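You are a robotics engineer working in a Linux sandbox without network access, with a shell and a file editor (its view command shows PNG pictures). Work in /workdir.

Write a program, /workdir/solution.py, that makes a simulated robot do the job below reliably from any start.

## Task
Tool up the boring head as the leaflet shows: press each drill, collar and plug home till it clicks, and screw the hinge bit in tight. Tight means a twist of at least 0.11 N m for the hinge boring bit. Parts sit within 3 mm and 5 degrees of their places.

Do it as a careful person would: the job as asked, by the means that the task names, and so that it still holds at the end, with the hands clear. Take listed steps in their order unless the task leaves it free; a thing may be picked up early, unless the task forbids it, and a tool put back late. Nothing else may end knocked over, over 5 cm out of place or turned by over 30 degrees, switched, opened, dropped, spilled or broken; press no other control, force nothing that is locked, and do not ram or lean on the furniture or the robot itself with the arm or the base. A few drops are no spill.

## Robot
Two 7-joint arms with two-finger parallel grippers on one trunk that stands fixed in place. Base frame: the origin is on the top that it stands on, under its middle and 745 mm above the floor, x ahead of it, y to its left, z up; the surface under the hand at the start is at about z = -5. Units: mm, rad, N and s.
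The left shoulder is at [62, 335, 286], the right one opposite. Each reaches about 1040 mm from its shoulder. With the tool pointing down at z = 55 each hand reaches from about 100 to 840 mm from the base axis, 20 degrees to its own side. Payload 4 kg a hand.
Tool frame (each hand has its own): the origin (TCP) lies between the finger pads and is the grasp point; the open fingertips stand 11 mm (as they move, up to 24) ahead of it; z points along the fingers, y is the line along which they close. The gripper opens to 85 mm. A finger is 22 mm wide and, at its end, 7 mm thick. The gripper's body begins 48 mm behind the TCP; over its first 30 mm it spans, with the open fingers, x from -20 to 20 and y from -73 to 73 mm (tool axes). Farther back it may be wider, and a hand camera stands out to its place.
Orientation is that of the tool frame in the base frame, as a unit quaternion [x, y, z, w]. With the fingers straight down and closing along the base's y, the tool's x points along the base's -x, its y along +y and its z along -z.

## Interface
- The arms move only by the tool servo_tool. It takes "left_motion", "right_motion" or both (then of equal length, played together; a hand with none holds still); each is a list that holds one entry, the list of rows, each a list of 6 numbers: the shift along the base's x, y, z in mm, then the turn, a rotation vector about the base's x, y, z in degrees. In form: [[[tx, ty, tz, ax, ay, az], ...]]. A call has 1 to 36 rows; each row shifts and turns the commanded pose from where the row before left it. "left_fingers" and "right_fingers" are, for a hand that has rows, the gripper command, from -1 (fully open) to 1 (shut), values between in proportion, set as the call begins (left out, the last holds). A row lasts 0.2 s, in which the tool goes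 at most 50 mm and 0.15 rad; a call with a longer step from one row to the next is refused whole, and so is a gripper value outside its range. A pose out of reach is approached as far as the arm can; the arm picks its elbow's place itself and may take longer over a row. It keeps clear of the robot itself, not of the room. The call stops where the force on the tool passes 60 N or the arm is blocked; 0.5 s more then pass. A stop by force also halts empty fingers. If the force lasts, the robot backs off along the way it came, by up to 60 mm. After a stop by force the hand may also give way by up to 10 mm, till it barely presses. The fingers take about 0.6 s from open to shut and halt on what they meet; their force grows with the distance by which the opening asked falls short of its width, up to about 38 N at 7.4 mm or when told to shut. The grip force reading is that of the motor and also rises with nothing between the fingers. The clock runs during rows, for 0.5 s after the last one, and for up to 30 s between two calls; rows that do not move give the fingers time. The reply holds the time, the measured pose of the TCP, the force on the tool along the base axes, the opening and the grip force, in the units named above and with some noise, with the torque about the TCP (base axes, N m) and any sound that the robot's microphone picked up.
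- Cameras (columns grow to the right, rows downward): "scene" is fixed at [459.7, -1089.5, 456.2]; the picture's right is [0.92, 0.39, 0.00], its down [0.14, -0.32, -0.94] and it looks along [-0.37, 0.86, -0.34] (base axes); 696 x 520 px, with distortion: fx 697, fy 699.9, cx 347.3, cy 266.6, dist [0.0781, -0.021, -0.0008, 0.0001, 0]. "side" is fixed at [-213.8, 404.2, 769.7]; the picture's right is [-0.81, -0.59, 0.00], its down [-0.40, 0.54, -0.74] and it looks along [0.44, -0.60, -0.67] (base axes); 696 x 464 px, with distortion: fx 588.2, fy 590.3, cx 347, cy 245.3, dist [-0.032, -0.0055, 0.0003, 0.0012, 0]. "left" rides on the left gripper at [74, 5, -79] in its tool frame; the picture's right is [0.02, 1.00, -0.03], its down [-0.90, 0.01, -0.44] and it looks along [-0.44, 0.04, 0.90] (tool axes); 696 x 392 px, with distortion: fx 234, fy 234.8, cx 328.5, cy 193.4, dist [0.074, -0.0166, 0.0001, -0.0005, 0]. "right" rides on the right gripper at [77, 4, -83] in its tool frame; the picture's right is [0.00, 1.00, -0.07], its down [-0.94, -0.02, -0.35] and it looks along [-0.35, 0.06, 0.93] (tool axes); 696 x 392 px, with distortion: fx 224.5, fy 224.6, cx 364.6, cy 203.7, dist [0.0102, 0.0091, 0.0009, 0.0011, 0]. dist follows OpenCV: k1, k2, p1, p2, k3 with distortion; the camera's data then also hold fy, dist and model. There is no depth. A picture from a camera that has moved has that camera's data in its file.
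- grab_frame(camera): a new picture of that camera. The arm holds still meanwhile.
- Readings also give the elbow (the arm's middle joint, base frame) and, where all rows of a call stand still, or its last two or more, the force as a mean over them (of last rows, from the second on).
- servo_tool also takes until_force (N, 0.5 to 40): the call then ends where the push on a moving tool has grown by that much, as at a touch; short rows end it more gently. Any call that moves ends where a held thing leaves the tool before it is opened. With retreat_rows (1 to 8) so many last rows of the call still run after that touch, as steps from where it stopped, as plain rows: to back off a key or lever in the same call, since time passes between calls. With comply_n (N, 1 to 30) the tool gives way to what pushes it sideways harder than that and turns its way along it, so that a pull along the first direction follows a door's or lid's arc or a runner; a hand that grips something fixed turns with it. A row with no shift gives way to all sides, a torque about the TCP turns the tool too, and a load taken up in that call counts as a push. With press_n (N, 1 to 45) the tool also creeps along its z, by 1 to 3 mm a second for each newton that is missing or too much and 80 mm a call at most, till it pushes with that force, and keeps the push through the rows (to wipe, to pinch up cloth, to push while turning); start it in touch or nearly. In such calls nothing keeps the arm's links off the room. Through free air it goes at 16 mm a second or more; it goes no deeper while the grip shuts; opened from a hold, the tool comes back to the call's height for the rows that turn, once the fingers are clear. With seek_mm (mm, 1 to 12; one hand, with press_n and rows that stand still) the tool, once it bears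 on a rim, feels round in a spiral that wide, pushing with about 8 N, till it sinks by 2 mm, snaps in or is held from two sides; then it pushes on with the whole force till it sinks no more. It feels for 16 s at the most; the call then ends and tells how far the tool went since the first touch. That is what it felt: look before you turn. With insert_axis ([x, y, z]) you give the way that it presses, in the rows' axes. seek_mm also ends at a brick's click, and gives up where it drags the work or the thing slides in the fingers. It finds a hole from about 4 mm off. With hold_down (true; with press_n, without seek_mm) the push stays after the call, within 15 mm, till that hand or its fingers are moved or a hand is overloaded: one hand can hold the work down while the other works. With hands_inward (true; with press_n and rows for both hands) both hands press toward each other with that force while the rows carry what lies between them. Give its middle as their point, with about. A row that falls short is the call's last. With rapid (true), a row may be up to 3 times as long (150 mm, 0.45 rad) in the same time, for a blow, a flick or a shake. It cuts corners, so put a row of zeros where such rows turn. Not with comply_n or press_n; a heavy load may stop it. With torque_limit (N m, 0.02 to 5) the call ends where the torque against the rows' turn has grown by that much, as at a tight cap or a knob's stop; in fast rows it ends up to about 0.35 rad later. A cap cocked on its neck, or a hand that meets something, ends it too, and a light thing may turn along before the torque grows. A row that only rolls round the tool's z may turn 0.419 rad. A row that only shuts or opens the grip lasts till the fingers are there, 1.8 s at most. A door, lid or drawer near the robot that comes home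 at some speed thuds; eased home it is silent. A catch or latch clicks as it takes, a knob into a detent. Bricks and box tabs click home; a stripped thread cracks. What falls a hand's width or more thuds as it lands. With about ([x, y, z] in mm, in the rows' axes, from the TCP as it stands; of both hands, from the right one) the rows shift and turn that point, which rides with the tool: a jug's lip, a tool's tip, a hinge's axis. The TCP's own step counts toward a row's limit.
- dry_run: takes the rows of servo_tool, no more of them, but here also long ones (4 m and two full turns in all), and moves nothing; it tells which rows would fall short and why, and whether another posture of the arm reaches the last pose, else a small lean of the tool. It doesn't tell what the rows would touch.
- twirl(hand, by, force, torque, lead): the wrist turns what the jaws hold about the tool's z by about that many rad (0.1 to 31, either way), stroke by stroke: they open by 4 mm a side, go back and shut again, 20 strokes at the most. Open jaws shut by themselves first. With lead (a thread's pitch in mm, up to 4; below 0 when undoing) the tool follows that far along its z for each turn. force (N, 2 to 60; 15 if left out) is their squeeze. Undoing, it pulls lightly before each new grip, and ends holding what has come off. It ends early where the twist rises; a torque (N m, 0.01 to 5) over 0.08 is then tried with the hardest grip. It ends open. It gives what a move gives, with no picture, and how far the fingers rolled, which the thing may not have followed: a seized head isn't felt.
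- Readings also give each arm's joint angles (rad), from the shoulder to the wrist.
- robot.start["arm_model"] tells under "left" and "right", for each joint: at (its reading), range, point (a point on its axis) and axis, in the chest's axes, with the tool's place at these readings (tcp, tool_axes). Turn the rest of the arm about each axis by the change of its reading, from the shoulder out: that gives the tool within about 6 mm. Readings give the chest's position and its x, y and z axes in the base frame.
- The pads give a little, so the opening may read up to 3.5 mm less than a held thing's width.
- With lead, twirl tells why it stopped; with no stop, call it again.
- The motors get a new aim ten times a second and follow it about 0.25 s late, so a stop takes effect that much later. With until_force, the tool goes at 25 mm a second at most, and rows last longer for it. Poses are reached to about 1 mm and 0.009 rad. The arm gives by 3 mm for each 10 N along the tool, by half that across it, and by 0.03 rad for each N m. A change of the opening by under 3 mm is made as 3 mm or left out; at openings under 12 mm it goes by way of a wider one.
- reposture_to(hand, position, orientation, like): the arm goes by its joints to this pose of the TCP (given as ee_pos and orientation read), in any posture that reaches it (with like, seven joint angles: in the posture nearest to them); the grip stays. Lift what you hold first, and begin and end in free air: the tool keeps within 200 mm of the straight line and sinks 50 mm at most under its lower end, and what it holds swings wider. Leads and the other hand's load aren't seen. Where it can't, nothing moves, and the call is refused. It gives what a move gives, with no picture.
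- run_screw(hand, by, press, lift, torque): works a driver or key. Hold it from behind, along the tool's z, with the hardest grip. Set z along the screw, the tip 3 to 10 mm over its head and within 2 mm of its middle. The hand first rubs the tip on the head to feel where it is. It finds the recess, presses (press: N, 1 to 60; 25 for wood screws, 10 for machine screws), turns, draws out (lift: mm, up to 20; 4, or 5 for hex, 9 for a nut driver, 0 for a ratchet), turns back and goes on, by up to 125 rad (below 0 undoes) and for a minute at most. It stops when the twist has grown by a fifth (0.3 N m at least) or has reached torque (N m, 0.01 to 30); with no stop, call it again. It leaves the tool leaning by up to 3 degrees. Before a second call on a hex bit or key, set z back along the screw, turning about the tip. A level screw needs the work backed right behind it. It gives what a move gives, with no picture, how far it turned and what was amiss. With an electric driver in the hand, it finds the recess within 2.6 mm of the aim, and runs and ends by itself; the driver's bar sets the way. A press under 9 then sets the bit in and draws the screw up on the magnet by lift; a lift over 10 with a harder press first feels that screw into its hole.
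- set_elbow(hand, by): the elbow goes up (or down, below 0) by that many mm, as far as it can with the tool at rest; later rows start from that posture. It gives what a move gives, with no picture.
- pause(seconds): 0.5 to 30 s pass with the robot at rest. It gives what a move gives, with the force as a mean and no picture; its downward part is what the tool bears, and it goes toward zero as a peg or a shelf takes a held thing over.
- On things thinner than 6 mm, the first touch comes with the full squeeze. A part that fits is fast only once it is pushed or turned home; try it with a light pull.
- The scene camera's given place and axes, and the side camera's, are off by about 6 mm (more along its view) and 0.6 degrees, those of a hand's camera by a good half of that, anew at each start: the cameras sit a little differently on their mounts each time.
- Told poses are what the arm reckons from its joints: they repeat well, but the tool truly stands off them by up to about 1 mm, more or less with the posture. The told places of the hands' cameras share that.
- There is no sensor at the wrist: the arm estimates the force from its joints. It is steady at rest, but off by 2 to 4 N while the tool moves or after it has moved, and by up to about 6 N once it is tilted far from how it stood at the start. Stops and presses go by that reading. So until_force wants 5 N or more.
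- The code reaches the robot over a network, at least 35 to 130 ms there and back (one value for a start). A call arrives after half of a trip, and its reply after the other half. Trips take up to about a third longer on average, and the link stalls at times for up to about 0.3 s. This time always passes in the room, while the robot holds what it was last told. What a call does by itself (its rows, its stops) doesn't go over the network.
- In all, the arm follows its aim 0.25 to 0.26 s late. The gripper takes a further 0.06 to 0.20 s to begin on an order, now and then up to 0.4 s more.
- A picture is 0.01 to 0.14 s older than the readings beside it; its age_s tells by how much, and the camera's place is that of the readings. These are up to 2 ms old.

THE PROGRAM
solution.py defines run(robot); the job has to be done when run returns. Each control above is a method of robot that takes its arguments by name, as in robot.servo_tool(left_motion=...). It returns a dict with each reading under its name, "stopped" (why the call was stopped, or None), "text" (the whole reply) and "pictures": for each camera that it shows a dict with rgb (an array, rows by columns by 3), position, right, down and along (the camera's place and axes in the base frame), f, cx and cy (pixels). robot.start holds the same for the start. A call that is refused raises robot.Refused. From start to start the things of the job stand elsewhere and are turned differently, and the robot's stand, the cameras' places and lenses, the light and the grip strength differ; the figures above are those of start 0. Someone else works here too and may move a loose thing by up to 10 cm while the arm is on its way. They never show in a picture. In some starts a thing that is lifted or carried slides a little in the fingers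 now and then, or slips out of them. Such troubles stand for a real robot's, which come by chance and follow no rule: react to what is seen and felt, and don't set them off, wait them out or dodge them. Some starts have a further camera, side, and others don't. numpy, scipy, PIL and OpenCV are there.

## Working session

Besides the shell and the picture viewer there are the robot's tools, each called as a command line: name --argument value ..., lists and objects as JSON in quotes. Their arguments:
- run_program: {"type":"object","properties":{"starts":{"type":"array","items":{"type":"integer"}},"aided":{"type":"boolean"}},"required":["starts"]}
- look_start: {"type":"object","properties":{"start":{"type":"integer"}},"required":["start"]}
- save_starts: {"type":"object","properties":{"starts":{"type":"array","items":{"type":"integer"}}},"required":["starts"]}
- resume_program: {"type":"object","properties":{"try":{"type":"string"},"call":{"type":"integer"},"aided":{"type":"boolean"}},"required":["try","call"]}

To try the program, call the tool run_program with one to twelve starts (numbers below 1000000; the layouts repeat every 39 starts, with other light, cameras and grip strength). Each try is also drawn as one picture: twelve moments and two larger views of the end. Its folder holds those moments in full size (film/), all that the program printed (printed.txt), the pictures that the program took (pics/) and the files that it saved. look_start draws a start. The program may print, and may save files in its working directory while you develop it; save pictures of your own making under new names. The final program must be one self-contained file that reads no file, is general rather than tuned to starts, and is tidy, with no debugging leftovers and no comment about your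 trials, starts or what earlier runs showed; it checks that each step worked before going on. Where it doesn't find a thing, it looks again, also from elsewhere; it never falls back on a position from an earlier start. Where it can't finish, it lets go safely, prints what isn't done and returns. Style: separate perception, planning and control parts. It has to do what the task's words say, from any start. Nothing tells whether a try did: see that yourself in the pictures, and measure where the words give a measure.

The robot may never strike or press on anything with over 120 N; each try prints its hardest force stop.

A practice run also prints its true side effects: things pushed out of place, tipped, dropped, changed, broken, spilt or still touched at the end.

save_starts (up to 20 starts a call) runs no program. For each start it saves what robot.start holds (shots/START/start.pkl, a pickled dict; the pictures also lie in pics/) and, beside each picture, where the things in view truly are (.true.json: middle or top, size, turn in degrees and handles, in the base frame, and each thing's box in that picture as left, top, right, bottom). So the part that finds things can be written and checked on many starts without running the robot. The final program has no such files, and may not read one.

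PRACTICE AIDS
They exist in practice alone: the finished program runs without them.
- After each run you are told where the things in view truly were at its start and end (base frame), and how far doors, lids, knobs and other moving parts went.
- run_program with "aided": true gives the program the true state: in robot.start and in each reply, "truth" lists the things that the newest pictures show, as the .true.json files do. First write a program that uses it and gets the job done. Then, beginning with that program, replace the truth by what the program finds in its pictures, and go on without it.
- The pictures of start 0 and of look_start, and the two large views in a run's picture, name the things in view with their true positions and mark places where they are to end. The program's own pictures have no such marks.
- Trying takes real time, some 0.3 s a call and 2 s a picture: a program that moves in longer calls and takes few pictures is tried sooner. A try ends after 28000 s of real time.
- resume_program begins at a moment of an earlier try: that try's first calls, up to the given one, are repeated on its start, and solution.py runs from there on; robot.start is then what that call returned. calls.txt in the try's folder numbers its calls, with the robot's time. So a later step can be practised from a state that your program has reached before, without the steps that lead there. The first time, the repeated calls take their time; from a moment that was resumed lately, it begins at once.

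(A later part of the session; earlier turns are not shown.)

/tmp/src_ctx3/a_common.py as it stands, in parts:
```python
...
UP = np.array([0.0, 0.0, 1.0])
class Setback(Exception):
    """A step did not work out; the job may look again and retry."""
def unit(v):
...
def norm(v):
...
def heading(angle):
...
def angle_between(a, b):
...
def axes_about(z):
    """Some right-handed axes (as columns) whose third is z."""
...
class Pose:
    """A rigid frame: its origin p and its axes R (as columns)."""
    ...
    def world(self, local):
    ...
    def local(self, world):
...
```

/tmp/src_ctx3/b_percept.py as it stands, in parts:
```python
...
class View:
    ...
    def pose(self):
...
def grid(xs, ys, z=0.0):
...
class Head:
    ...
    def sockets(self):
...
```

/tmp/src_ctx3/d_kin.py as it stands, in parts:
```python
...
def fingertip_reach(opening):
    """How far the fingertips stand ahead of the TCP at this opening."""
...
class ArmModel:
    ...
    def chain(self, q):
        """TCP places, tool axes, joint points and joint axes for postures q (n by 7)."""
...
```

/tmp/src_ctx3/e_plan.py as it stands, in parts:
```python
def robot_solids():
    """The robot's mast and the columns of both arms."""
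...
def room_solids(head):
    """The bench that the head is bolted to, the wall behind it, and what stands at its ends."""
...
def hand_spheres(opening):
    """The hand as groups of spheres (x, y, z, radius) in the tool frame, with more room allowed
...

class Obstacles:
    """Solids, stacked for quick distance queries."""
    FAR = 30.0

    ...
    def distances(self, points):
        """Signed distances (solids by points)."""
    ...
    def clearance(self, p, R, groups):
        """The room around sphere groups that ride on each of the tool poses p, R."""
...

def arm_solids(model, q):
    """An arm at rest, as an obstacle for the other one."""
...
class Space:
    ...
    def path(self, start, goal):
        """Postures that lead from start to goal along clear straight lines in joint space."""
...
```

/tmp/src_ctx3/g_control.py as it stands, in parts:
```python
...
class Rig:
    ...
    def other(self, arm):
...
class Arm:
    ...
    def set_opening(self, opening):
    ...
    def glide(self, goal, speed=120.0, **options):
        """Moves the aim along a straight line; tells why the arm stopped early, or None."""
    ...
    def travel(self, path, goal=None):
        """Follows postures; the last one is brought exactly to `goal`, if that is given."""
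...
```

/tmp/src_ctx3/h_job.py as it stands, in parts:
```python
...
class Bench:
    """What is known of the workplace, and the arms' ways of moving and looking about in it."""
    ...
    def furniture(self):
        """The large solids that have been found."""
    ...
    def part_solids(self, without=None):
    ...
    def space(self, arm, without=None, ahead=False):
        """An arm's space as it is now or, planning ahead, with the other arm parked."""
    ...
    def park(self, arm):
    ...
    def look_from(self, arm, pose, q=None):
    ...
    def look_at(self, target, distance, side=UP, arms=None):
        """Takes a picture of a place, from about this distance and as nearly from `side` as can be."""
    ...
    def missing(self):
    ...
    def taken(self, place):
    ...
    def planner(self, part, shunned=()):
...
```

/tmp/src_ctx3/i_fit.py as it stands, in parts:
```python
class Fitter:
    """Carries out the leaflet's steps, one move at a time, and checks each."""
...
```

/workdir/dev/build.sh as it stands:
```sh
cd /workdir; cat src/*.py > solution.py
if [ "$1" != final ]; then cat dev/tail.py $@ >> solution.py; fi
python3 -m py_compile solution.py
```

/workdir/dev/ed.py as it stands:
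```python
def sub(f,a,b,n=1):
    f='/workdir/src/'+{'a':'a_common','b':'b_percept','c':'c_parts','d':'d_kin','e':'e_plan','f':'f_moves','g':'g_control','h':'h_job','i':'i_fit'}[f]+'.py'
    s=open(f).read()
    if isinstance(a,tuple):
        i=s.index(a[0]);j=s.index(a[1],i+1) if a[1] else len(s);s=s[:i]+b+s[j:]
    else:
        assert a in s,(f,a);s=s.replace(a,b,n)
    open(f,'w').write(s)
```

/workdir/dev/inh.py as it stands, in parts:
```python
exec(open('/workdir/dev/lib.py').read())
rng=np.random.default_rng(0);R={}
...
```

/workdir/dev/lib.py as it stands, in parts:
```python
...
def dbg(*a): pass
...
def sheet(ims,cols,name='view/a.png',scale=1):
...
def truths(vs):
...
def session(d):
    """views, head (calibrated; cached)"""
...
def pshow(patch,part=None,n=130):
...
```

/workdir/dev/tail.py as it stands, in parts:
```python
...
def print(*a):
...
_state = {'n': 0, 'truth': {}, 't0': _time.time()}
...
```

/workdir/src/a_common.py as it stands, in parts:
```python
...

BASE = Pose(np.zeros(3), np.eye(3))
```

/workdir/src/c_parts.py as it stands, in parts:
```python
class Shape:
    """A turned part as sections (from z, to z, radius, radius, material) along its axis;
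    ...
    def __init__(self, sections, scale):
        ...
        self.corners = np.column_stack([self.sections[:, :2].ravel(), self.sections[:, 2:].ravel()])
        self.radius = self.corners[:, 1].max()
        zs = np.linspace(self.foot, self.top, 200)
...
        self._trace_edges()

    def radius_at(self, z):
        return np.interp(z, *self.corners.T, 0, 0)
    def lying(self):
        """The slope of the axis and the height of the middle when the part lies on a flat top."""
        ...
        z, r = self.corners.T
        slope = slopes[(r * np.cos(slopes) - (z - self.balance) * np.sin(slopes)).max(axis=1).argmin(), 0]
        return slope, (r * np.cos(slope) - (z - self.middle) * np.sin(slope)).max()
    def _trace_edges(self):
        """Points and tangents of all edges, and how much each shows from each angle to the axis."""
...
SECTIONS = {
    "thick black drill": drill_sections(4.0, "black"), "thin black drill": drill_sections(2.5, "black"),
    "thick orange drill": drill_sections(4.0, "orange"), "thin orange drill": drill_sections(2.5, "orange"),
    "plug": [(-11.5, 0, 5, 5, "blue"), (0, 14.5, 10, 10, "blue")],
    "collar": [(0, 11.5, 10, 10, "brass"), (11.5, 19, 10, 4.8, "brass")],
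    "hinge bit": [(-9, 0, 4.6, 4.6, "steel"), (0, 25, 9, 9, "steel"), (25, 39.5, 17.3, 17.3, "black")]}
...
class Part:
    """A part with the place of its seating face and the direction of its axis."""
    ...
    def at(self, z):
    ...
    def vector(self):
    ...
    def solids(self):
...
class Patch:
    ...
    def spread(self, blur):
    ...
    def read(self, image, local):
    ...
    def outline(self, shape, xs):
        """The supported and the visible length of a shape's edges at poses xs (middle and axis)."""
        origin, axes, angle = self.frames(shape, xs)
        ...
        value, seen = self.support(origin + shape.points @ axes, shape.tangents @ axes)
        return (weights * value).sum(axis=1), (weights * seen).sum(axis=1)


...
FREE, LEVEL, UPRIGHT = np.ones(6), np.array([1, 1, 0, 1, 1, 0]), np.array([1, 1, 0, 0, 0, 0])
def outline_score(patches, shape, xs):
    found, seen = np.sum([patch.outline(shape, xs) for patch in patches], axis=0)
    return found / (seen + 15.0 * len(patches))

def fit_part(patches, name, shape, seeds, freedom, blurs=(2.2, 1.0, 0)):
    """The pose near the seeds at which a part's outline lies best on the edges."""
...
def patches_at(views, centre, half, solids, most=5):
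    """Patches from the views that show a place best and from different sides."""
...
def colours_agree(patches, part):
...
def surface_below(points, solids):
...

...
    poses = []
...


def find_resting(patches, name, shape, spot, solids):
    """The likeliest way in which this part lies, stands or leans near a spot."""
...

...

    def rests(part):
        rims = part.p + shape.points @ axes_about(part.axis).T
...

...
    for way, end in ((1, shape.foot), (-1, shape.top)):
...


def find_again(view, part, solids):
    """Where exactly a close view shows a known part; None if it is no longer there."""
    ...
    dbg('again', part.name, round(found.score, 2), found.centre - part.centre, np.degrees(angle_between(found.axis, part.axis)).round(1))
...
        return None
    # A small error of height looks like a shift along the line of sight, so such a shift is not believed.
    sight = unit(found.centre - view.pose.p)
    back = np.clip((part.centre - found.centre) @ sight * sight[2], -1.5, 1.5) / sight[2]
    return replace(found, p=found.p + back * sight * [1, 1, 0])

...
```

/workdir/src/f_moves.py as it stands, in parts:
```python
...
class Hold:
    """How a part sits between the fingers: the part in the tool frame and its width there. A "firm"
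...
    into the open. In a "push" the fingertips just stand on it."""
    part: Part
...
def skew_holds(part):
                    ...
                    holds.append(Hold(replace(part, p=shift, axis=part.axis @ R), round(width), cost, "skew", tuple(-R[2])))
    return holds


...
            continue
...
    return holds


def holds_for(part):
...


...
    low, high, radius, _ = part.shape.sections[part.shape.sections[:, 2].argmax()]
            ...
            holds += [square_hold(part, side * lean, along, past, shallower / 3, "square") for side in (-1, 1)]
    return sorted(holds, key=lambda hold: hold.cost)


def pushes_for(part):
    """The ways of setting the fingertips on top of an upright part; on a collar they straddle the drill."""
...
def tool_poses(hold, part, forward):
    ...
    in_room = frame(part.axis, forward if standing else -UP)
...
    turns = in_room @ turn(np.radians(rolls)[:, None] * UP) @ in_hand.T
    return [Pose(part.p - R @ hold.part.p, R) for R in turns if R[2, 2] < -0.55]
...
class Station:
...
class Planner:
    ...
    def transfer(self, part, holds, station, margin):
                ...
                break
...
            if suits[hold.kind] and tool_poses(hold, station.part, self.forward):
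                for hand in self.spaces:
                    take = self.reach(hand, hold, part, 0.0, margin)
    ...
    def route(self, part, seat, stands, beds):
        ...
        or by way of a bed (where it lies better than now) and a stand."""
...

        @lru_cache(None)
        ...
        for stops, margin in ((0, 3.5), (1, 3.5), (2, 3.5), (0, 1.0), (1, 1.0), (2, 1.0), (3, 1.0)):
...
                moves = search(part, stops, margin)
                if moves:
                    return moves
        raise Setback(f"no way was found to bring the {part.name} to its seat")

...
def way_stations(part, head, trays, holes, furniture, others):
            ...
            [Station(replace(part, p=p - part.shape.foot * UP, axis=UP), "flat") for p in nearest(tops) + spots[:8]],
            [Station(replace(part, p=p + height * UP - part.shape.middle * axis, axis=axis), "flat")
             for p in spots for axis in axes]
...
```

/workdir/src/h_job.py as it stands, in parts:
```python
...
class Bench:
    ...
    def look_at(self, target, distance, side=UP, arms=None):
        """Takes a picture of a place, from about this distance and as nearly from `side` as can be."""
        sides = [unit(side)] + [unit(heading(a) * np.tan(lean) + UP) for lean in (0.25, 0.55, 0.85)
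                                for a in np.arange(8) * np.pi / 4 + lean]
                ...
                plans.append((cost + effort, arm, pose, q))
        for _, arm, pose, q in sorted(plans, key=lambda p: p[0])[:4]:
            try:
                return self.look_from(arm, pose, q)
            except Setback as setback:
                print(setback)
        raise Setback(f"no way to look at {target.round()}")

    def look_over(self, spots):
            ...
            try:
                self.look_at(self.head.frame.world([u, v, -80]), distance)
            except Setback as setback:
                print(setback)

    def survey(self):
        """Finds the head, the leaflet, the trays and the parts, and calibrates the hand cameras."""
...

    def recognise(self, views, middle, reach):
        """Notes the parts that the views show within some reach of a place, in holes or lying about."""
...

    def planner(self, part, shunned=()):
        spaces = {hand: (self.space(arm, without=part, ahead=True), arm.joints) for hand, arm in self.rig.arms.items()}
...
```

```bash
cd /workdir && export OMP_NUM_THREADS=1 OPENBLAS_NUM_THREADS=1 && rm -f dev/fits.pkl dev/s2.pkl && cp -r src /tmp/src_ctx3 && cat > dev/t.py <<'E'
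from ed import sub
sub('c','''        self.radius = self.corners[:, 1].max()
''','''        self.radius = self.corners[:, 1].max()
        zs = np.linspace(self.foot, self.top, 200)
        self.balance = np.average(zs, weights=self.radius_at(zs) ** 2)
''')
sub('c','''        zs = np.linspace(self.foot, self.top, 200)
        balance = np.average(zs, weights=self.radius_at(zs) ** 2)
        slopes''','''        slopes''')
sub('c','(z - balance) * np.sin(slopes)','(z - self.balance) * np.sin(slopes)')
sub('c','def find_resting(','''def propped_poses(shape, places, solids):
    """The poses (middle and axis) in which an edge props a part up that balances over one of these places."""
    corner, span = places.mean(axis=0) - 110, np.arange(0, 221, 2.0)
    relief = surface_below(corner + grid(span, span), solids)[0][..., 2]
    z = np.linspace(shape.foot + 0.1, shape.top - 0.1, 16)
    r, slopes = shape.radius_at(z), np.radians(np.arange(-80, 81, 4))[:, None]
    out = (z - shape.balance) * np.cos(slopes) + r * np.sin(slopes)
    up = (z - shape.balance) * np.sin(slopes) - r * np.cos(slopes)
    poses = []
    for angle in np.arange(32) * np.pi / 16:
        cells = np.rint(((places - corner)[:, None, None, :2] + out[..., None] * heading(angle)[:2]) / 2).astype(int)
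        heights = (relief[cells[..., 1], cells[..., 0]] - up).max(axis=-1)
        slope = slopes[heights.argmin(axis=1)]
        axes = np.cos(slope) * heading(angle) + np.sin(slope) * UP
        middles = np.column_stack([places[:, :2], heights.min(axis=1)]) + (shape.middle - shape.balance) * axes
        poses += list(np.hstack([middles, axes])[np.abs(slope[:, 0] - shape.lying()[0]) > 0.09])
    return poses


def find_resting(''')
sub('c',('    def seeds(heights, slopes, count):','    def rests(part):'),'''    def seeds(lift, rise, count):
        return [[*(place + lift * UP), *(np.cos(rise) * heading(a) + np.sin(rise) * UP)]
                for place in places for a in np.arange(count) * 2 * np.pi / count]

''')
sub('c',('    fits = [fit_part(patches, name, shape, seeds([height]','def find_again'),'''    fits = [fit_part(patches, name, shape, seeds(height, slope, 12 + int(length / 3)), LEVEL)]
    for way, end in ((1, shape.foot), (-1, shape.top)):
        if shape.radius_at(end + 0.01 * way) > length / 6:
            fits.append(fit_part(patches, name, shape, seeds(length / 2, way * np.pi / 2, 1), UPRIGHT))
    for fit in fits:
        fit.score *= 1.0 if rests(fit) else 0.4
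    best = max(fits, key=lambda fit: fit.score)
    free = fit_part(patches, name, shape, [best.vector()] + propped_poses(shape, places, solids), FREE)
    differs = angle_between(free.axis, best.axis) > 0.07 or norm(free.centre - best.centre) > 3
    return free if differs and free.score > best.score + 0.025 and rests(free) else best


''')
sub('c','''    if found.score < 0.25 or found.score < 0.45 and not colours_agree(patches, found):
        return None''','''    plain = part.upright and len(set(part.shape.materials)) == 1
    if found.score < 0.25 or found.score < 0.45 and (plain or not colours_agree(patches, found)):
        return None''')
sub('c','''    back = np.clip((part.centre - found.centre) @ sight * sight[2], -1.5, 1.5) / sight[2]
''','''    back = np.clip((part.centre - found.centre) @ sight * sight[2], -1.5, 1.5) / sight[2]
''')
sub('f','def holds_for(part):\n    """The ways of holding a part that suit how it lies, the best first."""','''def spare_holds(part):
    """Pinches across any section, from any side, for a part that has come to rest awkwardly."""
    shape, holds = part.shape, []
    zs = np.arange(shape.foot + 0.5, shape.top)
    for degrees, along, past in product((0, 22, 45, 68, 90, 112, 135, 158, 180, -22, -45, -68, -90, -112, -135, -158),
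                                        np.arange(shape.foot - 3, shape.top + 4, 6), (6, 2.5, -2)):
        hold = square_hold(part, np.radians(degrees + 0.01), along, past, 0, "spare")
        line = hold.part.at(zs[:, None]) - fingertip_reach(hold.width) * UP
        radii = shape.radius_at(zs) * (np.abs(line[:, 0]) < 9.5) * (line[:, 2] < -2) * (line[:, 2] > -35)
        pinched = radii > max(radii.max() - 0.6, 0)
        if pinched.sum() < 5:
            continue
        cost = 2.5 + 12 / pinched.sum() + abs(zs[pinched].mean() - shape.balance) / 20 + 3 / -line[pinched, 2].min()
        hold = square_hold(part, np.radians(degrees + 0.01), along, past, cost, "spare", 2 * radii.max())
        if Obstacles(hold.part.solids()).clearance(np.zeros((1, 3)), np.eye(3)[None], hand_spheres(hold.width + 4))[0] > 1.3:
            holds.append(hold)
    return holds


def holds_for(part):
    """All ways of holding a part, the best first."""
    return sorted(usual_holds(part) + spare_holds(part), key=lambda hold: hold.cost)


def usual_holds(part):
    """The ways of holding a part by its widest section that suit how it lies."""''')
sub('f','''    return sorted(holds, key=lambda hold: hold.cost)


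def pushes_for''','''    return holds


def pushes_for''')
sub('f','''hold serves to fit it, a "square" one to turn it over, a "skew" one only to carry it into the open.
    In a "push"''','''hold serves to fit it, a "square" one to turn it over, a "skew" or "spare" one only to carry it
    into the open. In a "push"''')
sub('f','''    rolls = range(0, 360, 15) if standing else [0] if hold.kind == "skew" else [0, -8, 8, -17, 17, -30, 30, -45, 45]
''','''    rolls = [0] if hold.kind == "skew" else range(0, 360, 15) if abs(part.axis[2]) > 0.4 else [0, -8, 8, -17, 17, -30, 30, -45, 45]
''')
sub('f',('            suits = {"firm": True,','                for hand in self.spaces:'),'''            suits = {"firm": True, "square": station.kind in ("hole", "flat"), "skew": abs(station.part.axis[2]) < 0.97,
                     "spare": station.kind == "flat" and station.part.upright == part.upright}
            if suits[hold.kind] and tool_poses(hold, station.part, self.forward):
''')
sub('f','''            moves = search(part, stops, margin)
            if moves:
                return moves
''','''            if any(self.put(hand, hold, seat, margin) for hold in seat_holds for hand in self.spaces):
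                moves = search(part, stops, margin)
                if moves:
                    return moves
''')
sub('f','''        holds = lru_cache(None)(holds_for)
''','''        holds, seat_holds = lru_cache(None)(lambda at: holds_for(at) if at is part else usual_holds(at)), usual_holds(seat.part)
''')
sub('f','''    return holds


def pushes_for''','''    return sorted(holds, key=lambda hold: hold.cost)


def pushes_for''')
sub('f','''            [Station(replace(part, p=p + height * UP - part.shape.middle * axis, axis=axis), "flat")
             for p in spots for axis in axes])''','''            [Station(replace(part, p=p + height * UP - part.shape.middle * axis, axis=axis), "flat")
             for p in spots for axis in axes]
            + [Station(replace(part, p=p + part.shape.top * UP, axis=-UP), "flat") for p in spots if part.axis[2] < -0.8])''')
E
PYTHONPATH=dev python3 dev/t.py && cat > dev/x_drop.py <<'E'

# ---- practice: let parts fall on purpose, to exercise the recovery ----
import copy as _copy
_put, _fit = Fitter.put, Fitter.fit
_drop = {'todo': False, 'k': 0, 'rng': None}
def _snap(bench, tag, **more):
    b = _copy.copy(bench); b.views = []; b.rig = None
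    rd = {k: v for k, v in bench.rig.reading.items() if k != 'pictures'}; rd['arm_model'] = bench.rig.robot.start['arm_model']
    d = dict(head=b.head.vector(), leaf=(b.leaflet.frame.p, b.leaflet.frame.R, b.leaflet.scale), trays=[(t.frame.p, t.frame.R) for t in b.trays], holes=b.holes,
             loose=[(p.name, p.p, p.axis) for p in b.loose], fitted=[(p.name, p.p, p.axis) for p in b.fitted], reading=rd, n=_state['n'], **more)
    _pickle.dump(d, open(f'{tag}_{_state["n"]:04d}.pkl', 'wb'))
def _put2(self, arm, station, reach):
    if _drop['todo']:
        _drop['todo'] = False
        rng = _drop['rng']
        q1 = self.bench.space(arm).path(arm.joints, reach.posture) if self.bench.park(self.rig.other(arm)) is None else None
        qs = np.vstack([np.linspace(a, b, 30) for a, b in zip([arm.joints] + q1, q1)])
        ps = arm.model.chain(qs)[0]; s = np.append(0, np.cumsum(norm(np.diff(ps, axis=0))))
        i = min(int(np.searchsorted(s, rng.uniform(0, min(0.7 * s[-1], 200)))), len(s) - 1); j = min(int(np.searchsorted(s, s[i] + 35)), len(s) - 1)
        arm.travel(q1[:i // 30] + [qs[i]])
        arm.glide(arm.model.pose(qs[j]), 100, **{arm.hand + '_fingers': float(1 - (arm.opening + 12) / 42.5)})
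        arm.set_opening(0)
        dbg('DROP', arm.hold.part.name, arm.pose.p)
        _snap(self.bench, 'drop', name=arm.hold.part.name, at=arm.pose.p)
        raise Setback('dropped on purpose')
    _put(self, arm, station, reach)
def _fit2(self, name, socket):
    if _drop['rng'] is None: _drop['rng'] = np.random.default_rng(int(abs(self.bench.head.frame.p[0]) * 1000) + SEED)
    if name == 'collar' and not any(norm(p.p - self.bench.head.sockets[socket]) < 1 for p in self.bench.fitted): return
    _drop['todo'] = True
    try:
        _fit(self, name, socket); dbg('STEP OK', name, socket)
    except Setback as e:
        print('STEP FAILED', name, socket, e)
        _snap(self.bench, 'fail', name=name, socket=socket)
        stuck = [p for p in self.bench.loose if p.name == name and p not in _drop['orig']]
        for p in stuck: self.bench.loose.remove(p); self.bench.fitted.append(p)
        if not stuck: self.bench.fitted.append(Part(name, self.bench.shapes[name], np.array([0, 0, -500.]), UP))
        for arm in self.rig.arms.values():
            if arm.hold: raise
_survey = Bench.survey
def _survey2(self):
    _survey(self); _drop['orig'] = list(self.loose)
Fitter.put, Fitter.fit, Bench.survey = _put2, _fit2, _survey2
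SEED = 0
E
sh dev/build.sh dev/x_drop.py && LATE=1 python3 dev/world.py 0 1 10 20
```

```text
0 7s        | l90>l45>l l53>l | r r20 | l-45>l~180
1 9s        | rE3.1>r45>l FAIL | r r-20 | l-38>r-28~120
10 6s        | FAIL r45>l | r r10 | l53>r10~112
20 7s        | r130>r45>l r-90>l-45>l | r10 r-20 | l-53>l-10~75
```

```bash
cd /workdir && export OMP_NUM_THREADS=1 OPENBLAS_NUM_THREADS=1 && cat > dev/t.py <<'E'
from ed import sub
sub('h',('    def recognise(self','    def planner(self'),'''    def part_at(self, views, place, fit):
        """The missing part that the views show at a place, or None."""
        solids, kinds = self.furniture(), {name.split()[-1] for name in self.missing()}
        shapes = {name: shape for name, shape in self.shapes.items()
                  if name.split()[-1] in kinds and (shape.foot < 0 or fit is find_resting)}
        patches = patches_at(views, place + 15 * UP, 62, solids + self.part_solids(), 6) if shapes else []
        part = identify(patches, shapes, lambda name, shape: fit(patches, name, shape, place, solids + self.part_solids())) if patches else None
        if part: dbg('candidate', part.name, round(part.score, 2), part.centre, part.axis, np.round(part.note, 2))
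        return part if part and part.name in self.missing() else None

    def note(self, part):
        if part and part.name in self.missing() and not self.taken(part.centre - 8 * UP):
            dbg('found', part.name, round(part.score, 2), part.centre, part.axis)
            self.loose.append(part)

    def recognise(self, views, middle, reach):
        """Notes the parts that the views show within some reach of a place, in holes or lying about."""
        for place in np.vstack([tray.places for tray in self.trays] + [self.head.sockets]):
            if norm((place - middle)[:2]) < reach and not self.taken(place):
                self.note(self.part_at(views, place, find_in_hole))
        u, v, _ = self.head.frame.local(middle)
        area = grid(np.arange(max(u - reach, -635), min(u + reach, 635), 2.5), np.arange(max(v - reach, -325), min(v + reach, 455), 2.5))
        doubtful = []
        for spot in odd_spots(views, self.head.frame.world(area), self.furniture(), self.part_solids())[:14]:
            part = None if self.taken(spot) else self.part_at(views, spot, find_resting)
            if part and part.score < 0.42:
                doubtful.append(part)
            else:
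                self.note(part)
        for part in sorted(doubtful, key=lambda part: -part.score):
            self.note(part)

    def examine(self, part, since):
        """Looks closely at a part from two sides, and keeps it only if it is really there."""
        across = unit(np.cross(part.axis + 0.01 * self.head.frame.R[:, 0], UP))
        for way in (0.5, -0.5):
            self.look_at(part.centre, 165, UP + way * across)
        self.loose.remove(part)
        place = surface_below(part.at(part.shape.balance)[None], self.furniture())[0][0]
        self.note(self.part_at(self.views[since:], place, find_resting))

    def search(self, name, last_seen):
        """Looks for a part that is not where it was: close by first, then all over the bench."""
        frame, since = self.head.frame, len(self.views)
        rounds = [([(frame.world([u, v, -80]), distance, UP) for u in us for v in vs], frame.p, 640) for us, vs, distance in
                  (((-420, -140, 140, 420), (-120, 110), 300), ((520, 280, 0, -280, -520), (-200, 0, 200), 230))]
        if last_seen is not None:
            middle = np.append(last_seen[:2], self.head.bench_z)
            rounds[:0] = [([(middle, distance, frame.R @ side) for side in sides], middle, 200) for distance, sides in
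                          ((270, ([0.3, 0.2, 1], [-0.3, -0.3, 1])), (230, ([-0.5, 0.4, 1], [0.5, -0.4, 1])))]
        for looks, middle, reach in rounds:
            for look in looks:
                self.look_at(*look)
            known = len(self.loose)
            self.recognise(self.views[since:], middle, reach)
            for part in self.loose[known:]:
                if not part.upright:
                    self.examine(part, since)
            if any(part.name == name for part in self.loose):
                return
        raise Setback(f"no {name} was found")

''')
sub('h','''        for _, arm, pose, q in sorted(plans, key=lambda p: p[0])[:4]:
            try:
                return self.look_from(arm, pose, q)
            except Setback as setback:
                print(setback)
        raise Setback(f"no way to look at {target.round()}")
''','''        for _, arm, pose, q in sorted(plans, key=lambda p: p[0])[:4]:
            try:
                return self.look_from(arm, pose, q)
            except Setback as setback:
                print(setback)
        return None
''')
sub('h','''as nearly from `side` as can be."""''','''as nearly from `side` as can be.
        None if no arm can."""''')
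sub('h','''            try:
                self.look_at(self.head.frame.world([u, v, -80]), distance)
            except Setback as setback:
                print(setback)
''','''            self.look_at(self.head.frame.world([u, v, -80]), distance)
''')
E
PYTHONPATH=dev python3 dev/t.py && sh dev/build.sh dev/x_drop.py && cat > dev/t.py <<'E'
exec(open('/workdir/dev/lib.py').read())
vs,H=session('runs/021_start21')
trays=[find_tray(vs[:25],H,s) for s in(-1,1)]
solids=robot_solids()+[t.solid for t in trays]+H.solids()+room_solids(H)
V=[v for v in vs if v.meta['n']>120][:2]
u,v,_=H.frame.local([142,4,0])
sp=odd_spots(V,H.frame.world(grid(np.arange(u-200,u+200,2.5),np.arange(v-200,v+200,2.5))),solids,[])
print(sp[:14].astype(int).tolist())
s=min(sp[:14],key=lambda p:norm(p-[125,40,13]))
P=patches_at(V,s+15*UP,62,solids,6)
for nm in SECTIONS:
    if 'drill' in nm:
        t=time.time();p=find_resting(P,nm,Shape(SECTIONS[nm],H.scale),s,solids);print(nm,p.score,p.centre,p.axis,time.time()-t)
E
python3 dev/t.py
```

```text
[[105, -145, -9], [129, 25, -9], [5, 33, 90], [64, 77, 16], [94, -9, -3], [164, 34, -3], [89, 152, 16], [310, 77, -9], [148, -21, 78], [115, 107, 16], [107, 62, -9], [178, -73, 78], [35, 120, 16], [109, -29, -3]]
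thick black drill 0.10970134735107423 [121.21  38.69  -1.53] [-0.47  0.88  0.  ] 0.27564311027526855
thin black drill 0.10374995470046998 [146.4    1.39   4.22] [-0.95 -0.3   0.  ] 0.2683277130126953
thick orange drill 0.10970134735107423 [121.21  38.69  -1.53] [-0.47  0.88  0.  ] 0.26347970962524414
thin orange drill 0.10374995470046998 [146.4    1.39   4.22] [-0.95 -0.3   0.  ] 0.25594305992126465
```

```bash
cd /workdir && export OMP_NUM_THREADS=1 OPENBLAS_NUM_THREADS=1 && cat >> dev/t.py <<'E'
print([t for t in truths(V) if 'thick black' in t['name']])
nm='thick black drill';sh=Shape(SECTIONS[nm],H.scale)
span=np.arange(-27,28,4.5);places=surface_below(s+grid(span,span).reshape(-1,3),solids)[0]
pp=np.array(propped_poses(sh,places,solids));print(len(pp))
f=fit_part(P,nm,sh,pp,FREE);print(f.score,f.centre,f.axis)
rims=f.p+sh.points@axes_about(f.axis).T;print(np.sort(rims[:,2]-surface_below(rims,solids)[0][:,2])[:10], np.sort(Obstacles(solids).distances(rims).min(0))[:8])
E
python3 dev/t.py | tail -4
```

```text
[{'name': 'thick black drill', 'centre': [125.0, 40.0, 13.0], 'size': [15.0, 15.0, 78.0], 'yaw': -113.0, 'tilt': 78, 'foot_top_z': [-4.0, 31.0]}]
3051
0.3967951834201813 [158.9   11.48  26.04] [-0.24  0.08  0.97]
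[-68.17 -67.95 -67.94 -67.35 -67.34 -66.92 -66.61 -66.   -64.54 -62.16] [-9.12 -8.88 -8.75 -8.08 -8.06 -7.87 -7.25 -6.93]
```

```bash
cd /workdir && export OMP_NUM_THREADS=1 OPENBLAS_NUM_THREADS=1 && cp dev/t.py dev/t2.py && cat > dev/t.py <<'E'
from ed import sub
s=open('/workdir/src/e_plan.py').read()
ob=s[s.index('class Obstacles:'):s.index('def arm_solids')]
sub('e',ob,'')
sub('a','BASE = Pose(',ob+'BASE = Pose(')
sub('c','''        self._trace_edges()

''','''        self.beads = np.array([[z, max(r0, r1)] for z0, z1, r0, r1 in self.sections
                               for z in np.linspace(z0, z1, int((z1 - z0) / r0) + 4)[1:-1]])
        self._trace_edges()

''') if 0 else 0
sub('c','''        return (weights * value).sum(axis=1), (weights * seen).sum(axis=1)
''','''        return (weights * value).sum(axis=1), (weights * seen).sum(axis=1), weights.sum(axis=1)
''')
sub('c','The supported and the visible length','The supported, the visible and the whole length')
sub('c','''    found, seen = np.sum([patch.outline(shape, xs) for patch in patches], axis=0)
    return found / (seen + 15.0 * len(patches))''','''    found, seen, whole = np.sum([patch.outline(shape, xs) for patch in patches], axis=0)
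    return found / (np.maximum(seen, 0.45 * whole) + 15.0 * len(patches))''')
sub('c','''        poses += list(np.hstack([middles, axes])[np.abs(slope[:, 0] - shape.lying()[0]) > 0.09])
    return poses
''','''        poses += list(np.hstack([middles, axes])[np.abs(slope[:, 0] - shape.lying()[0]) > 0.09])
    poses = np.reshape(poses, (-1, 6))
    cores = poses[:, None, :3] + (z[1::2, None] - shape.middle) * poses[:, None, 3:]
    room = Obstacles(solids).distances(cores.reshape(-1, 3)).min(axis=0).reshape(-1, 8)
    return list(poses[(room > np.minimum.reduce([r, z - shape.foot, shape.top - z])[1::2] - 3).all(axis=1)])
''')
E
PYTHONPATH=dev python3 dev/t.py;cat >> dev/t2.py <<'E'
for p in P:p.spread(2.2)
sc=outline_score(P,sh,pp);o=np.argsort(-sc)[:8];print(np.column_stack([pp[o],sc[o]]))
i=np.argmin(norm(pp[:,:3]-[125,40,13])+30*norm(pp[:,3:]-[-.38,.9,.2]));print(pp[i],sc[i]);f=fit_part(P,nm,sh,pp[i],FREE);print(f.score,f.centre,f.axis)
sheet([pshow(p,f,300) for p in P],2)
E
python3 dev/t2.py | tail -19
```

```text
[[105, -145, -9], [129, 25, -9], [5, 33, 90], [64, 77, 16], [94, -9, -3], [164, 34, -3], [89, 152, 16], [310, 77, -9], [148, -21, 78], [115, 107, 16], [107, 62, -9], [178, -73, 78], [35, 120, 16], [109, -29, -3]]
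thick black drill 0.4207722246646881 [123.57  41.15  13.  ] [-0.41  0.89  0.21] 0.36179113388061523
thin black drill 0.1036520004272461 [146.39   1.37   4.22] [-0.96 -0.3   0.  ] 0.34353160858154297
thick orange drill 0.4207722246646881 [123.57  41.15  13.  ] [-0.41  0.89  0.21] 0.33217477798461914
thin orange drill 0.1036520004272461 [146.39   1.37   4.22] [-0.96 -0.3   0.  ] 0.33941125869750977
[{'name': 'thick black drill', 'centre': [125.0, 40.0, 13.0], 'size': [15.0, 15.0, 78.0], 'yaw': -113.0, 'tilt': 78, 'foot_top_z': [-4.0, 31.0]}]
2344
0.4209054112434387 [123.63  41.18  12.79] [-0.41  0.89  0.21]
[1.03 1.03 3.06 3.06 3.28 3.66 3.77 3.77 4.25 4.25] [1.03 1.03 3.06 3.06 3.28 3.34 3.55 3.66]
[[122.4   40.3   11.69  -0.37   0.89   0.28   0.15]
 [ 97.71  -4.53  14.31  -0.71  -0.47  -0.53   0.11]
 [122.36  35.9    2.5   -0.37   0.9   -0.21   0.11]
 [126.95  40.17   7.48  -0.36   0.87  -0.34   0.11]
 [121.32  39.72  11.69  -0.53   0.8    0.28   0.11]
 [122.4   44.8   12.15  -0.37   0.89   0.28   0.1 ]
 [128.07  40.65   5.02  -0.19   0.94  -0.28   0.1 ]
 [123.55  36.26   2.5   -0.19   0.96  -0.21   0.1 ]]
[122.4   40.3   11.69  -0.37   0.89   0.28] 0.15319161
0.4185749292373657 [123.58  41.2   12.75] [-0.41  0.88  0.22]
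```

```bash
cd /workdir && sh dev/build.sh dev/x_drop.py
```

```text
(no output)
```

run_program --starts '[0,4,23,26,27,28,29,30]' --aided true

```text
start 0: the program crashed; ended at 3959 s after 2011 calls; force stops 0; side effects: none; picture: runs/022_start0/film.png
truly, at the start (base frame, mm): thin black drill middle [208.0, 168.0, 39.0], turned -93.0 degrees; thin orange drill middle [165.0, -584.0, 39.0], turned -93.0 degrees; thin black drill middle [231.0, -485.0, 39.0], turned -93.0 degrees; thin orange drill middle [266.0, 113.0, 39.0], turned -93.0 degrees; thin black drill middle [269.0, 164.0, 39.0], turned -93.0 degrees; thick black drill middle [202.0, 64.0, 39.0], turned -93.0 degrees; thick orange drill middle [168.0, -533.0, 39.0], turned -93.0 degrees; countersink collar middle [214.0, -534.0, 28.0], turned -101.0 degrees; countersink collar middle [195.0, -571.0, 28.0], turned -102.0 degrees; blanking plug middle [349.0, -3.0, 4.0], turned 99.0 degrees; blanking plug middle [124.0, -207.0, 4.0], turned -131.0 degrees; hinge boring bit middle [332.0, 129.0, 7.0], turned 106.0 degrees; boring head leaflet middle [490.0, -139.0, 132.0], turned -97.0 degrees
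truly, at the end (base frame, mm): thin black drill middle [213.0, -187.0, 102.0], turned -18.0 degrees; thin orange drill middle [215.0, -157.0, 102.0], turned -63.0 degrees; thin black drill middle [246.0, -461.0, 57.0], turned -86.0 degrees; thin orange drill middle [211.0, -217.0, 102.0], turned 145.0 degrees; thin black drill middle [216.0, -127.0, 102.0], turned -138.0 degrees; thick black drill middle [209.0, 138.0, 27.0], turned 171.0 degrees; thick orange drill middle [168.0, -533.0, 39.0], turned -93.0 degrees; countersink collar middle [214.0, -534.0, 28.0], turned -101.0 degrees; countersink collar middle [195.0, -571.0, 28.0], turned -102.0 degrees; blanking plug middle [218.0, -97.0, 83.0], turned -63.0 degrees; blanking plug middle [206.0, -308.0, 83.0], turned 0.0 degrees; hinge boring bit middle [266.0, 85.0, 32.0], turned 64.0 degrees; boring head leaflet middle [490.0, -139.0, 132.0], turned -97.0 degrees
Traceback (most recent call last):
  File "solution.py", line 2138, in run
    try: _run(robot)
         ~~~~^^^^^^^
  File "solution.py", line 2087, in run
    fitter.fit(*steps[0])
    ~~~~~~~~~~^^^^^^^^^^^
  File "solution.py", line 2173, in _fit2
    _fit(self, name, socket); dbg('STEP OK', name, socket)
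    ~~~~^^^^^^^^^^^^^^^^^^^^
  File "solution.py", line 1943, in fit
    bench.search(name, self.last_seen)
    ~~~~~~~~~~~~^^^^^^^^^^^^^^^^^^^^^^
  File "solution.py", line 1904, in search
    self.recognise(self.views[since:], middle, reach)
    ~~~~~~~~~~~~~~^^^^^^^^^^^^^^^^^^^^^^^^^^^^^^^^^^^
  File "solution.py", line 1869, in recognise
    self.note(self.part_at(views, place, find_in_hole))
              ~~~~~~~~~~~~^^^^^^^^^^^^^^^^^^^^^^^^^^^^
  File "solution.py", line 1855, in part_at
    patches = patches_at(views, place + 15 * UP, 62, solids + self.part_solids(), 6) if shapes else []
              ~~~~~~~~~~^^^^^^^^^^^^^^^^^^^^^^^^^^^^^^^^^^^^^^^^^^^^^^^^^^^^^^^^^^^^
  File "solution.py", line 674, in patches_at
    while len(patches) < most and merits.max() > 0.15:
                                  ~~~~~~~~~~^^
ValueError: zero-size array to reduction operation maximum which has no identity

start 4: the program ran to its end; ended at 2401 s after 1171 calls; force stops 0; side effects: head blank1 on the floor; head collar2 was dropped, not set down; picture: runs/022_start4/film.png
truly, at the start (base frame, mm): thin black drill middle [434.0, -396.0, 40.0], turned -53.0 degrees; thin orange drill middle [402.0, -352.0, 40.0], turned -53.0 degrees; thin black drill middle [-20.0, 213.0, 40.0], turned -53.0 degrees; thin orange drill middle [31.0, 252.0, 40.0], turned -53.0 degrees; thin black drill middle [420.0, -270.0, 40.0], turned -53.0 degrees; thick black drill middle [46.0, 125.0, 40.0], turned -53.0 degrees; thick orange drill middle [64.0, 208.0, 40.0], turned -53.0 degrees; countersink collar middle [449.0, -331.0, 28.0], turned -103.0 degrees; countersink collar middle [367.0, -298.0, 28.0], turned 116.0 degrees; blanking plug middle [8.0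, 96.0, 3.0], turned -6.0 degrees; blanking plug middle [536.0, -382.0, 3.0], turned -132.0 degrees; hinge boring bit middle [-60.0, 246.0, 16.0], turned 138.0 degrees; boring head leaflet middle [380.0, 122.0, 121.0], turned -52.0 degrees
truly, at the end (base frame, mm): thin black drill middle [395.0, -210.0, 33.0], turned -49.0 degrees; thin orange drill middle [196.0, -30.0, 106.0], turned -83.0 degrees; thin black drill middle [-258.0, 148.0, 1.0], turned 167.0 degrees; thin orange drill middle [234.0, -81.0, 106.0], turned -34.0 degrees; thin black drill middle [177.0, -5.0, 106.0], turned -53.0 degrees; thick black drill middle [103.0, 102.0, 18.0], turned -136.0 degrees; thick orange drill middle [272.0, -133.0, 106.0], turned 82.0 degrees; countersink collar middle [272.0, -133.0, 116.0], turned -120.0 degrees; countersink collar middle [220.0, -315.0, 3.0], turned -55.0 degrees; blanking plug middle [-1361.0, -218.0, -737.0], turned 90.0 degrees; blanking plug middle [157.0, 21.0, 86.0], turned 7.0 degrees; hinge boring bit middle [-76.0, 289.0, 17.0], turned 125.0 degrees

start 23: the program ran to its end; ended at 2033 s after 1126 calls; force stops 0; side effects: none; picture: runs/022_start23/film.png
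truly, at the start (base frame, mm): thin black drill middle [304.0, -578.0, 40.0], turned -81.0 degrees; thin orange drill middle [186.0, 168.0, 40.0], turned -81.0 degrees; thin black drill middle [255.0, 125.0, 40.0], turned -81.0 degrees; thin orange drill middle [348.0, -465.0, 40.0], turned -81.0 degrees; thin black drill middle [203.0, 64.0, 40.0], turned -81.0 degrees; thick black drill middle [295.0, -526.0, 40.0], turned -81.0 degrees; thick orange drill middle [247.0, 177.0, 40.0], turned -81.0 degrees; countersink collar middle [281.0, -494.0, 28.0], turned -152.0 degrees; countersink collar middle [366.0, -509.0, 28.0], turned -97.0 degrees; blanking plug middle [306.0, 243.0, 4.0], turned -4.0 degrees; blanking plug middle [415.0, -500.0, 4.0], turned 104.0 degrees; hinge boring bit middle [99.0, 188.0, 7.0], turned 130.0 degrees; boring head leaflet middle [552.0, -260.0, 136.0], turned -82.0 degrees
truly, at the end (base frame, mm): thin black drill middle [267.0, -179.0, 103.0], turned 113.0 degrees; thin orange drill middle [271.0, -209.0, 103.0], turned -157.0 degrees; thin black drill middle [257.0, -118.0, 103.0], turned -81.0 degrees; thin orange drill middle [262.0, -148.0, 103.0], turned -51.0 degrees; thin black drill middle [276.0, -239.0, 103.0], turned 57.0 degrees; thick black drill middle [248.0, -58.0, 103.0], turned -37.0 degrees; thick orange drill middle [281.0, -269.0, 103.0], turned -22.0 degrees; countersink collar middle [281.0, -269.0, 113.0], turned 166.0 degrees; countersink collar middle [248.0, -58.0, 113.0], turned -81.0 degrees; blanking plug middle [286.0, -300.0, 84.0], turned -115.0 degrees; blanking plug middle [252.0, -88.0, 84.0], turned 114.0 degrees; hinge boring bit middle [134.0, 181.0, 18.0], turned 86.0 degrees

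start 26: the program ran to its end; ended at 1868 s after 961 calls; force stops 0; side effects: head collar2 was dropped, not set down; picture: runs/022_start26/film.png
truly, at the start (base frame, mm): thin black drill middle [266.0, 2.0, 40.0], turned -97.0 degrees; thin orange drill middle [195.0, -590.0, 40.0], turned -97.0 degrees; thin black drill middle [263.0, -544.0, 40.0], turned -97.0 degrees; thin orange drill middle [334.0, 48.0, 40.0], turned -97.0 degrees; thin black drill middle [188.0, -643.0, 40.0], turned -97.0 degrees; thick black drill middle [341.0, 101.0, 40.0], turned -97.0 degrees; thick orange drill middle [279.0, 108.0, 40.0], turned -97.0 degrees; countersink collar middle [247.0, -595.0, 28.0], turned 74.0 degrees; countersink collar middle [208.0, -557.0, 28.0], turned 82.0 degrees; blanking plug middle [403.0, -20.0, 3.0], turned 21.0 degrees; blanking plug middle [330.0, -245.0, 3.0], turned -121.0 degrees; hinge boring bit middle [185.0, -53.0, 7.0], turned -112.0 degrees
truly, at the end (base frame, mm): thin black drill middle [263.0, -247.0, 104.0], turned -22.0 degrees; thin orange drill middle [266.0, -216.0, 104.0], turned -66.0 degrees; thin black drill middle [270.0, -185.0, 104.0], turned -138.0 degrees; thin orange drill middle [259.0, -278.0, 104.0], turned -130.0 degrees; thin black drill middle [205.0, -632.0, 58.0], turned -97.0 degrees; thick black drill middle [303.0, -40.0, 1.0], turned 85.0 degrees; thick orange drill middle [251.0, -340.0, 104.0], turned 6.0 degrees; countersink collar middle [251.0, -340.0, 114.0], turned 90.0 degrees; countersink collar middle [180.0, -480.0, 3.0], turned 117.0 degrees; blanking plug middle [274.0, -155.0, 85.0], turned -83.0 degrees; blanking plug middle [350.0, -224.0, 8.0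], turned -142.0 degrees; hinge boring bit middle [200.0, -19.0, 17.0], turned -172.0 degrees

start 27: the program ran to its end; ended at 2927 s after 1495 calls; force stops 0; side effects: head drill8 was dropped, not set down; head drill7 was dropped, not set down; head drill3 was dropped, not set down; head blank1 was dropped, not set down; picture: runs/022_start27/film.png
truly, at the start (base frame, mm): thin black drill middle [399.0, -376.0, 39.0], turned -54.0 degrees; thin orange drill middle [417.0, -299.0, 39.0], turned -54.0 degrees; thin black drill middle [68.0, 187.0, 39.0], turned -54.0 degrees; thin orange drill middle [39.0, 229.0, 39.0], turned -54.0 degrees; thin black drill middle [50.0, 111.0, 39.0], turned -54.0 degrees; thick black drill middle [-10.0, 194.0, 39.0], turned -54.0 degrees; thick orange drill middle [428.0, -417.0, 39.0], turned -54.0 degrees; countersink collar middle [433.0, -363.0, 28.0], turned 132.0 degrees; countersink collar middle [466.0, -384.0, 28.0], turned -50.0 degrees; blanking plug middle [206.0, 74.0, 5.0], turned -112.0 degrees; blanking plug middle [256.0, -302.0, 4.0], turned 134.0 degrees; hinge boring bit middle [-85.0, 150.0, 8.0], turned -116.0 degrees; boring head leaflet middle [504.0, 2.0, 123.0], turned -47.0 degrees
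truly, at the end (base frame, mm): thin black drill middle [216.0, -79.0, 101.0], turned 166.0 degrees; thin orange drill middle [199.0, -55.0, 101.0], turned -40.0 degrees; thin black drill middle [182.0, -30.0, 101.0], turned -40.0 degrees; thin orange drill middle [234.0, -103.0, 101.0], turned 154.0 degrees; thin black drill middle [50.0, 32.0, 2.0], turned 6.0 degrees; thick black drill middle [147.0, 18.0, 101.0], turned 51.0 degrees; thick orange drill middle [269.0, -152.0, 101.0], turned -143.0 degrees; countersink collar middle [269.0, -152.0, 111.0], turned -152.0 degrees; countersink collar middle [147.0, 18.0, 111.0], turned -20.0 degrees; blanking plug middle [75.0, 65.0, 5.0], turned 65.0 degrees; blanking plug middle [164.0, -6.0, 83.0], turned 125.0 degrees; hinge boring bit middle [314.0, -215.0, 96.0], turned -41.0 degrees

start 28: the program ran to its end; ended at 2814 s after 1377 calls; force stops 0; side effects: head drill8 was dropped, not set down; head hinge bit was dropped, not set down; head drill7 was dropped, not set down; picture: runs/022_start28/film.png
truly, at the start (base frame, mm): thin black drill middle [56.0, 80.0, 41.0], turned -54.0 degrees; thin orange drill middle [75.0, 160.0, 41.0], turned -54.0 degrees; thin black drill middle [440.0, -445.0, 41.0], turned -54.0 degrees; thin orange drill middle [43.0, 203.0, 41.0], turned -54.0 degrees; thin black drill middle [-7.0, 166.0, 41.0], turned -54.0 degrees; thick black drill middle [409.0, -402.0, 41.0], turned -54.0 degrees; thick orange drill middle [427.0, -322.0, 41.0], turned -54.0 degrees; countersink collar middle [454.0, -353.0, 29.0], turned -178.0 degrees; countersink collar middle [495.0, -400.0, 29.0], turned 41.0 degrees; blanking plug middle [12.0, 237.0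, 5.0], turned -47.0 degrees; blanking plug middle [313.0, -60.0, 5.0], turned 174.0 degrees; hinge boring bit middle [-36.0, 126.0, 18.0], turned -175.0 degrees; boring head leaflet middle [502.0, 52.0, 125.0], turned -45.0 degrees
truly, at the end (base frame, mm): thin black drill middle [56.0, 80.0, 41.0], turned -54.0 degrees; thin orange drill middle [242.0, -130.0, 106.0], turned -128.0 degrees; thin black drill middle [224.0, -105.0, 106.0], turned 156.0 degrees; thin orange drill middle [205.0, -80.0, 106.0], turned -144.0 degrees; thin black drill middle [261.0, -155.0, 106.0], turned 110.0 degrees; thick black drill middle [364.0, -303.0, 3.0], turned 148.0 degrees; thick orange drill middle [279.0, -181.0, 106.0], turned -39.0 degrees; countersink collar middle [559.0, -183.0, 4.0], turned -127.0 degrees; countersink collar middle [279.0, -181.0, 116.0], turned -18.0 degrees; blanking plug middle [357.0, 281.0, 5.0], turned -170.0 degrees; blanking plug middle [169.0, -30.0, 86.0], turned 26.0 degrees; hinge boring bit middle [328.0, -247.0, 100.0], turned 53.0 degrees

start 29: the program ran to its end; ended at 2885 s after 1394 calls; force stops 0; side effects: none; picture: runs/022_start29/film.png
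truly, at the start (base frame, mm): thin black drill middle [250.0, -488.0, 39.0], turned -91.0 degrees; thin orange drill middle [200.0, 163.0, 39.0], turned -91.0 degrees; thin black drill middle [261.0, 162.0, 39.0], turned -91.0 degrees; thin orange drill middle [187.0, -539.0, 39.0], turned -91.0 degrees; thin black drill middle [198.0, 58.0, 39.0], turned -91.0 degrees; thick black drill middle [260.0, 110.0, 39.0], turned -91.0 degrees; thick orange drill middle [186.0, -592.0, 39.0], turned -91.0 degrees; countersink collar middle [225.0, -536.0, 28.0], turned -146.0 degrees; countersink collar middle [245.0, -580.0, 28.0], turned -89.0 degrees; blanking plug middle [185.0, -28.0, 13.0], turned 179.0 degrees; blanking plug middle [140.0, -550.0, 3.0], turned -124.0 degrees; hinge boring bit middle [129.0, -2.0, 6.0], turned -131.0 degrees; boring head leaflet middle [532.0, -131.0, 132.0], turned -82.0 degrees
truly, at the end (base frame, mm): thin black drill middle [219.0, -192.0, 103.0], turned 119.0 degrees; thin orange drill middle [277.0, 83.0, 26.0], turned -78.0 degrees; thin black drill middle [220.0, -130.0, 103.0], turned -91.0 degrees; thin orange drill middle [220.0, -161.0, 103.0], turned -61.0 degrees; thin black drill middle [177.0, -15.0, 1.0], turned -92.0 degrees; thick black drill middle [220.0, 6.0, 1.0], turned 110.0 degrees; thick orange drill middle [230.0, -575.0, 26.0], turned 172.0 degrees; countersink collar middle [190.0, -591.0, 28.0], turned -171.0 degrees; countersink collar middle [246.0, -580.0, 28.0], turned -89.0 degrees; blanking plug middle [217.0, -315.0, 83.0], turned 88.0 degrees; blanking plug middle [221.0, -100.0, 83.0], turned -76.0 degrees; hinge boring bit middle [216.0, -364.0, 97.0], turned 98.0 degrees

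start 30: the program ran to its end; ended at 2052 s after 1111 calls; force stops 1, the hardest at 60 N; side effects: head drill4 was dropped, not set down; head drill5 was dropped, not set down; head drill1 was dropped, not set down; picture: runs/022_start30/film.png
truly, at the start (base frame, mm): thin black drill middle [301.0, -525.0, 43.0], turned -78.0 degrees; thin orange drill middle [226.0, 123.0, 43.0], turned -78.0 degrees; thin black drill middle [176.0, 58.0, 43.0], turned -78.0 degrees; thin orange drill middle [154.0, 162.0, 43.0], turned -78.0 degrees; thin black drill middle [350.0, -461.0, 43.0], turned -78.0 degrees; thick black drill middle [214.0, 175.0, 43.0], turned -78.0 degrees; thick orange drill middle [312.0, -577.0, 43.0], turned -78.0 degrees; countersink collar middle [343.0, -501.0, 31.0], turned -156.0 degrees; countersink collar middle [333.0, -547.0, 31.0], turned -79.0 degrees; blanking plug middle [96.0, 149.0, 7.0], turned -13.0 degrees; blanking plug middle [206.0, -549.0, 7.0], turned 112.0 degrees; hinge boring bit middle [244.0, 16.0, 11.0], turned -125.0 degrees; boring head leaflet middle [461.0, -94.0, 141.0], turned -83.0 degrees
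truly, at the end (base frame, mm): thin black drill middle [372.0, -348.0, 5.0], turned 1.0 degrees; thin orange drill middle [240.0, 12.0, 5.0], turned -74.0 degrees; thin black drill middle [206.0, -19.0, 46.0], turned -77.0 degrees; thin orange drill middle [247.0, -149.0, 107.0], turned -108.0 degrees; thin black drill middle [241.0, -119.0, 107.0], turned -153.0 degrees; thick black drill middle [228.0, -59.0, 107.0], turned -63.0 degrees; thick orange drill middle [273.0, -270.0, 107.0], turned -62.0 degrees; countersink collar middle [273.0, -270.0, 116.0], turned 154.0 degrees; countersink collar middle [228.0, -59.0, 116.0], turned -64.0 degrees; blanking plug middle [279.0, -300.0, 87.0], turned -92.0 degrees; blanking plug middle [234.0, -89.0, 87.0], turned 148.0 degrees; hinge boring bit middle [319.0, 60.0, 21.0], turned 39.0 degrees
```

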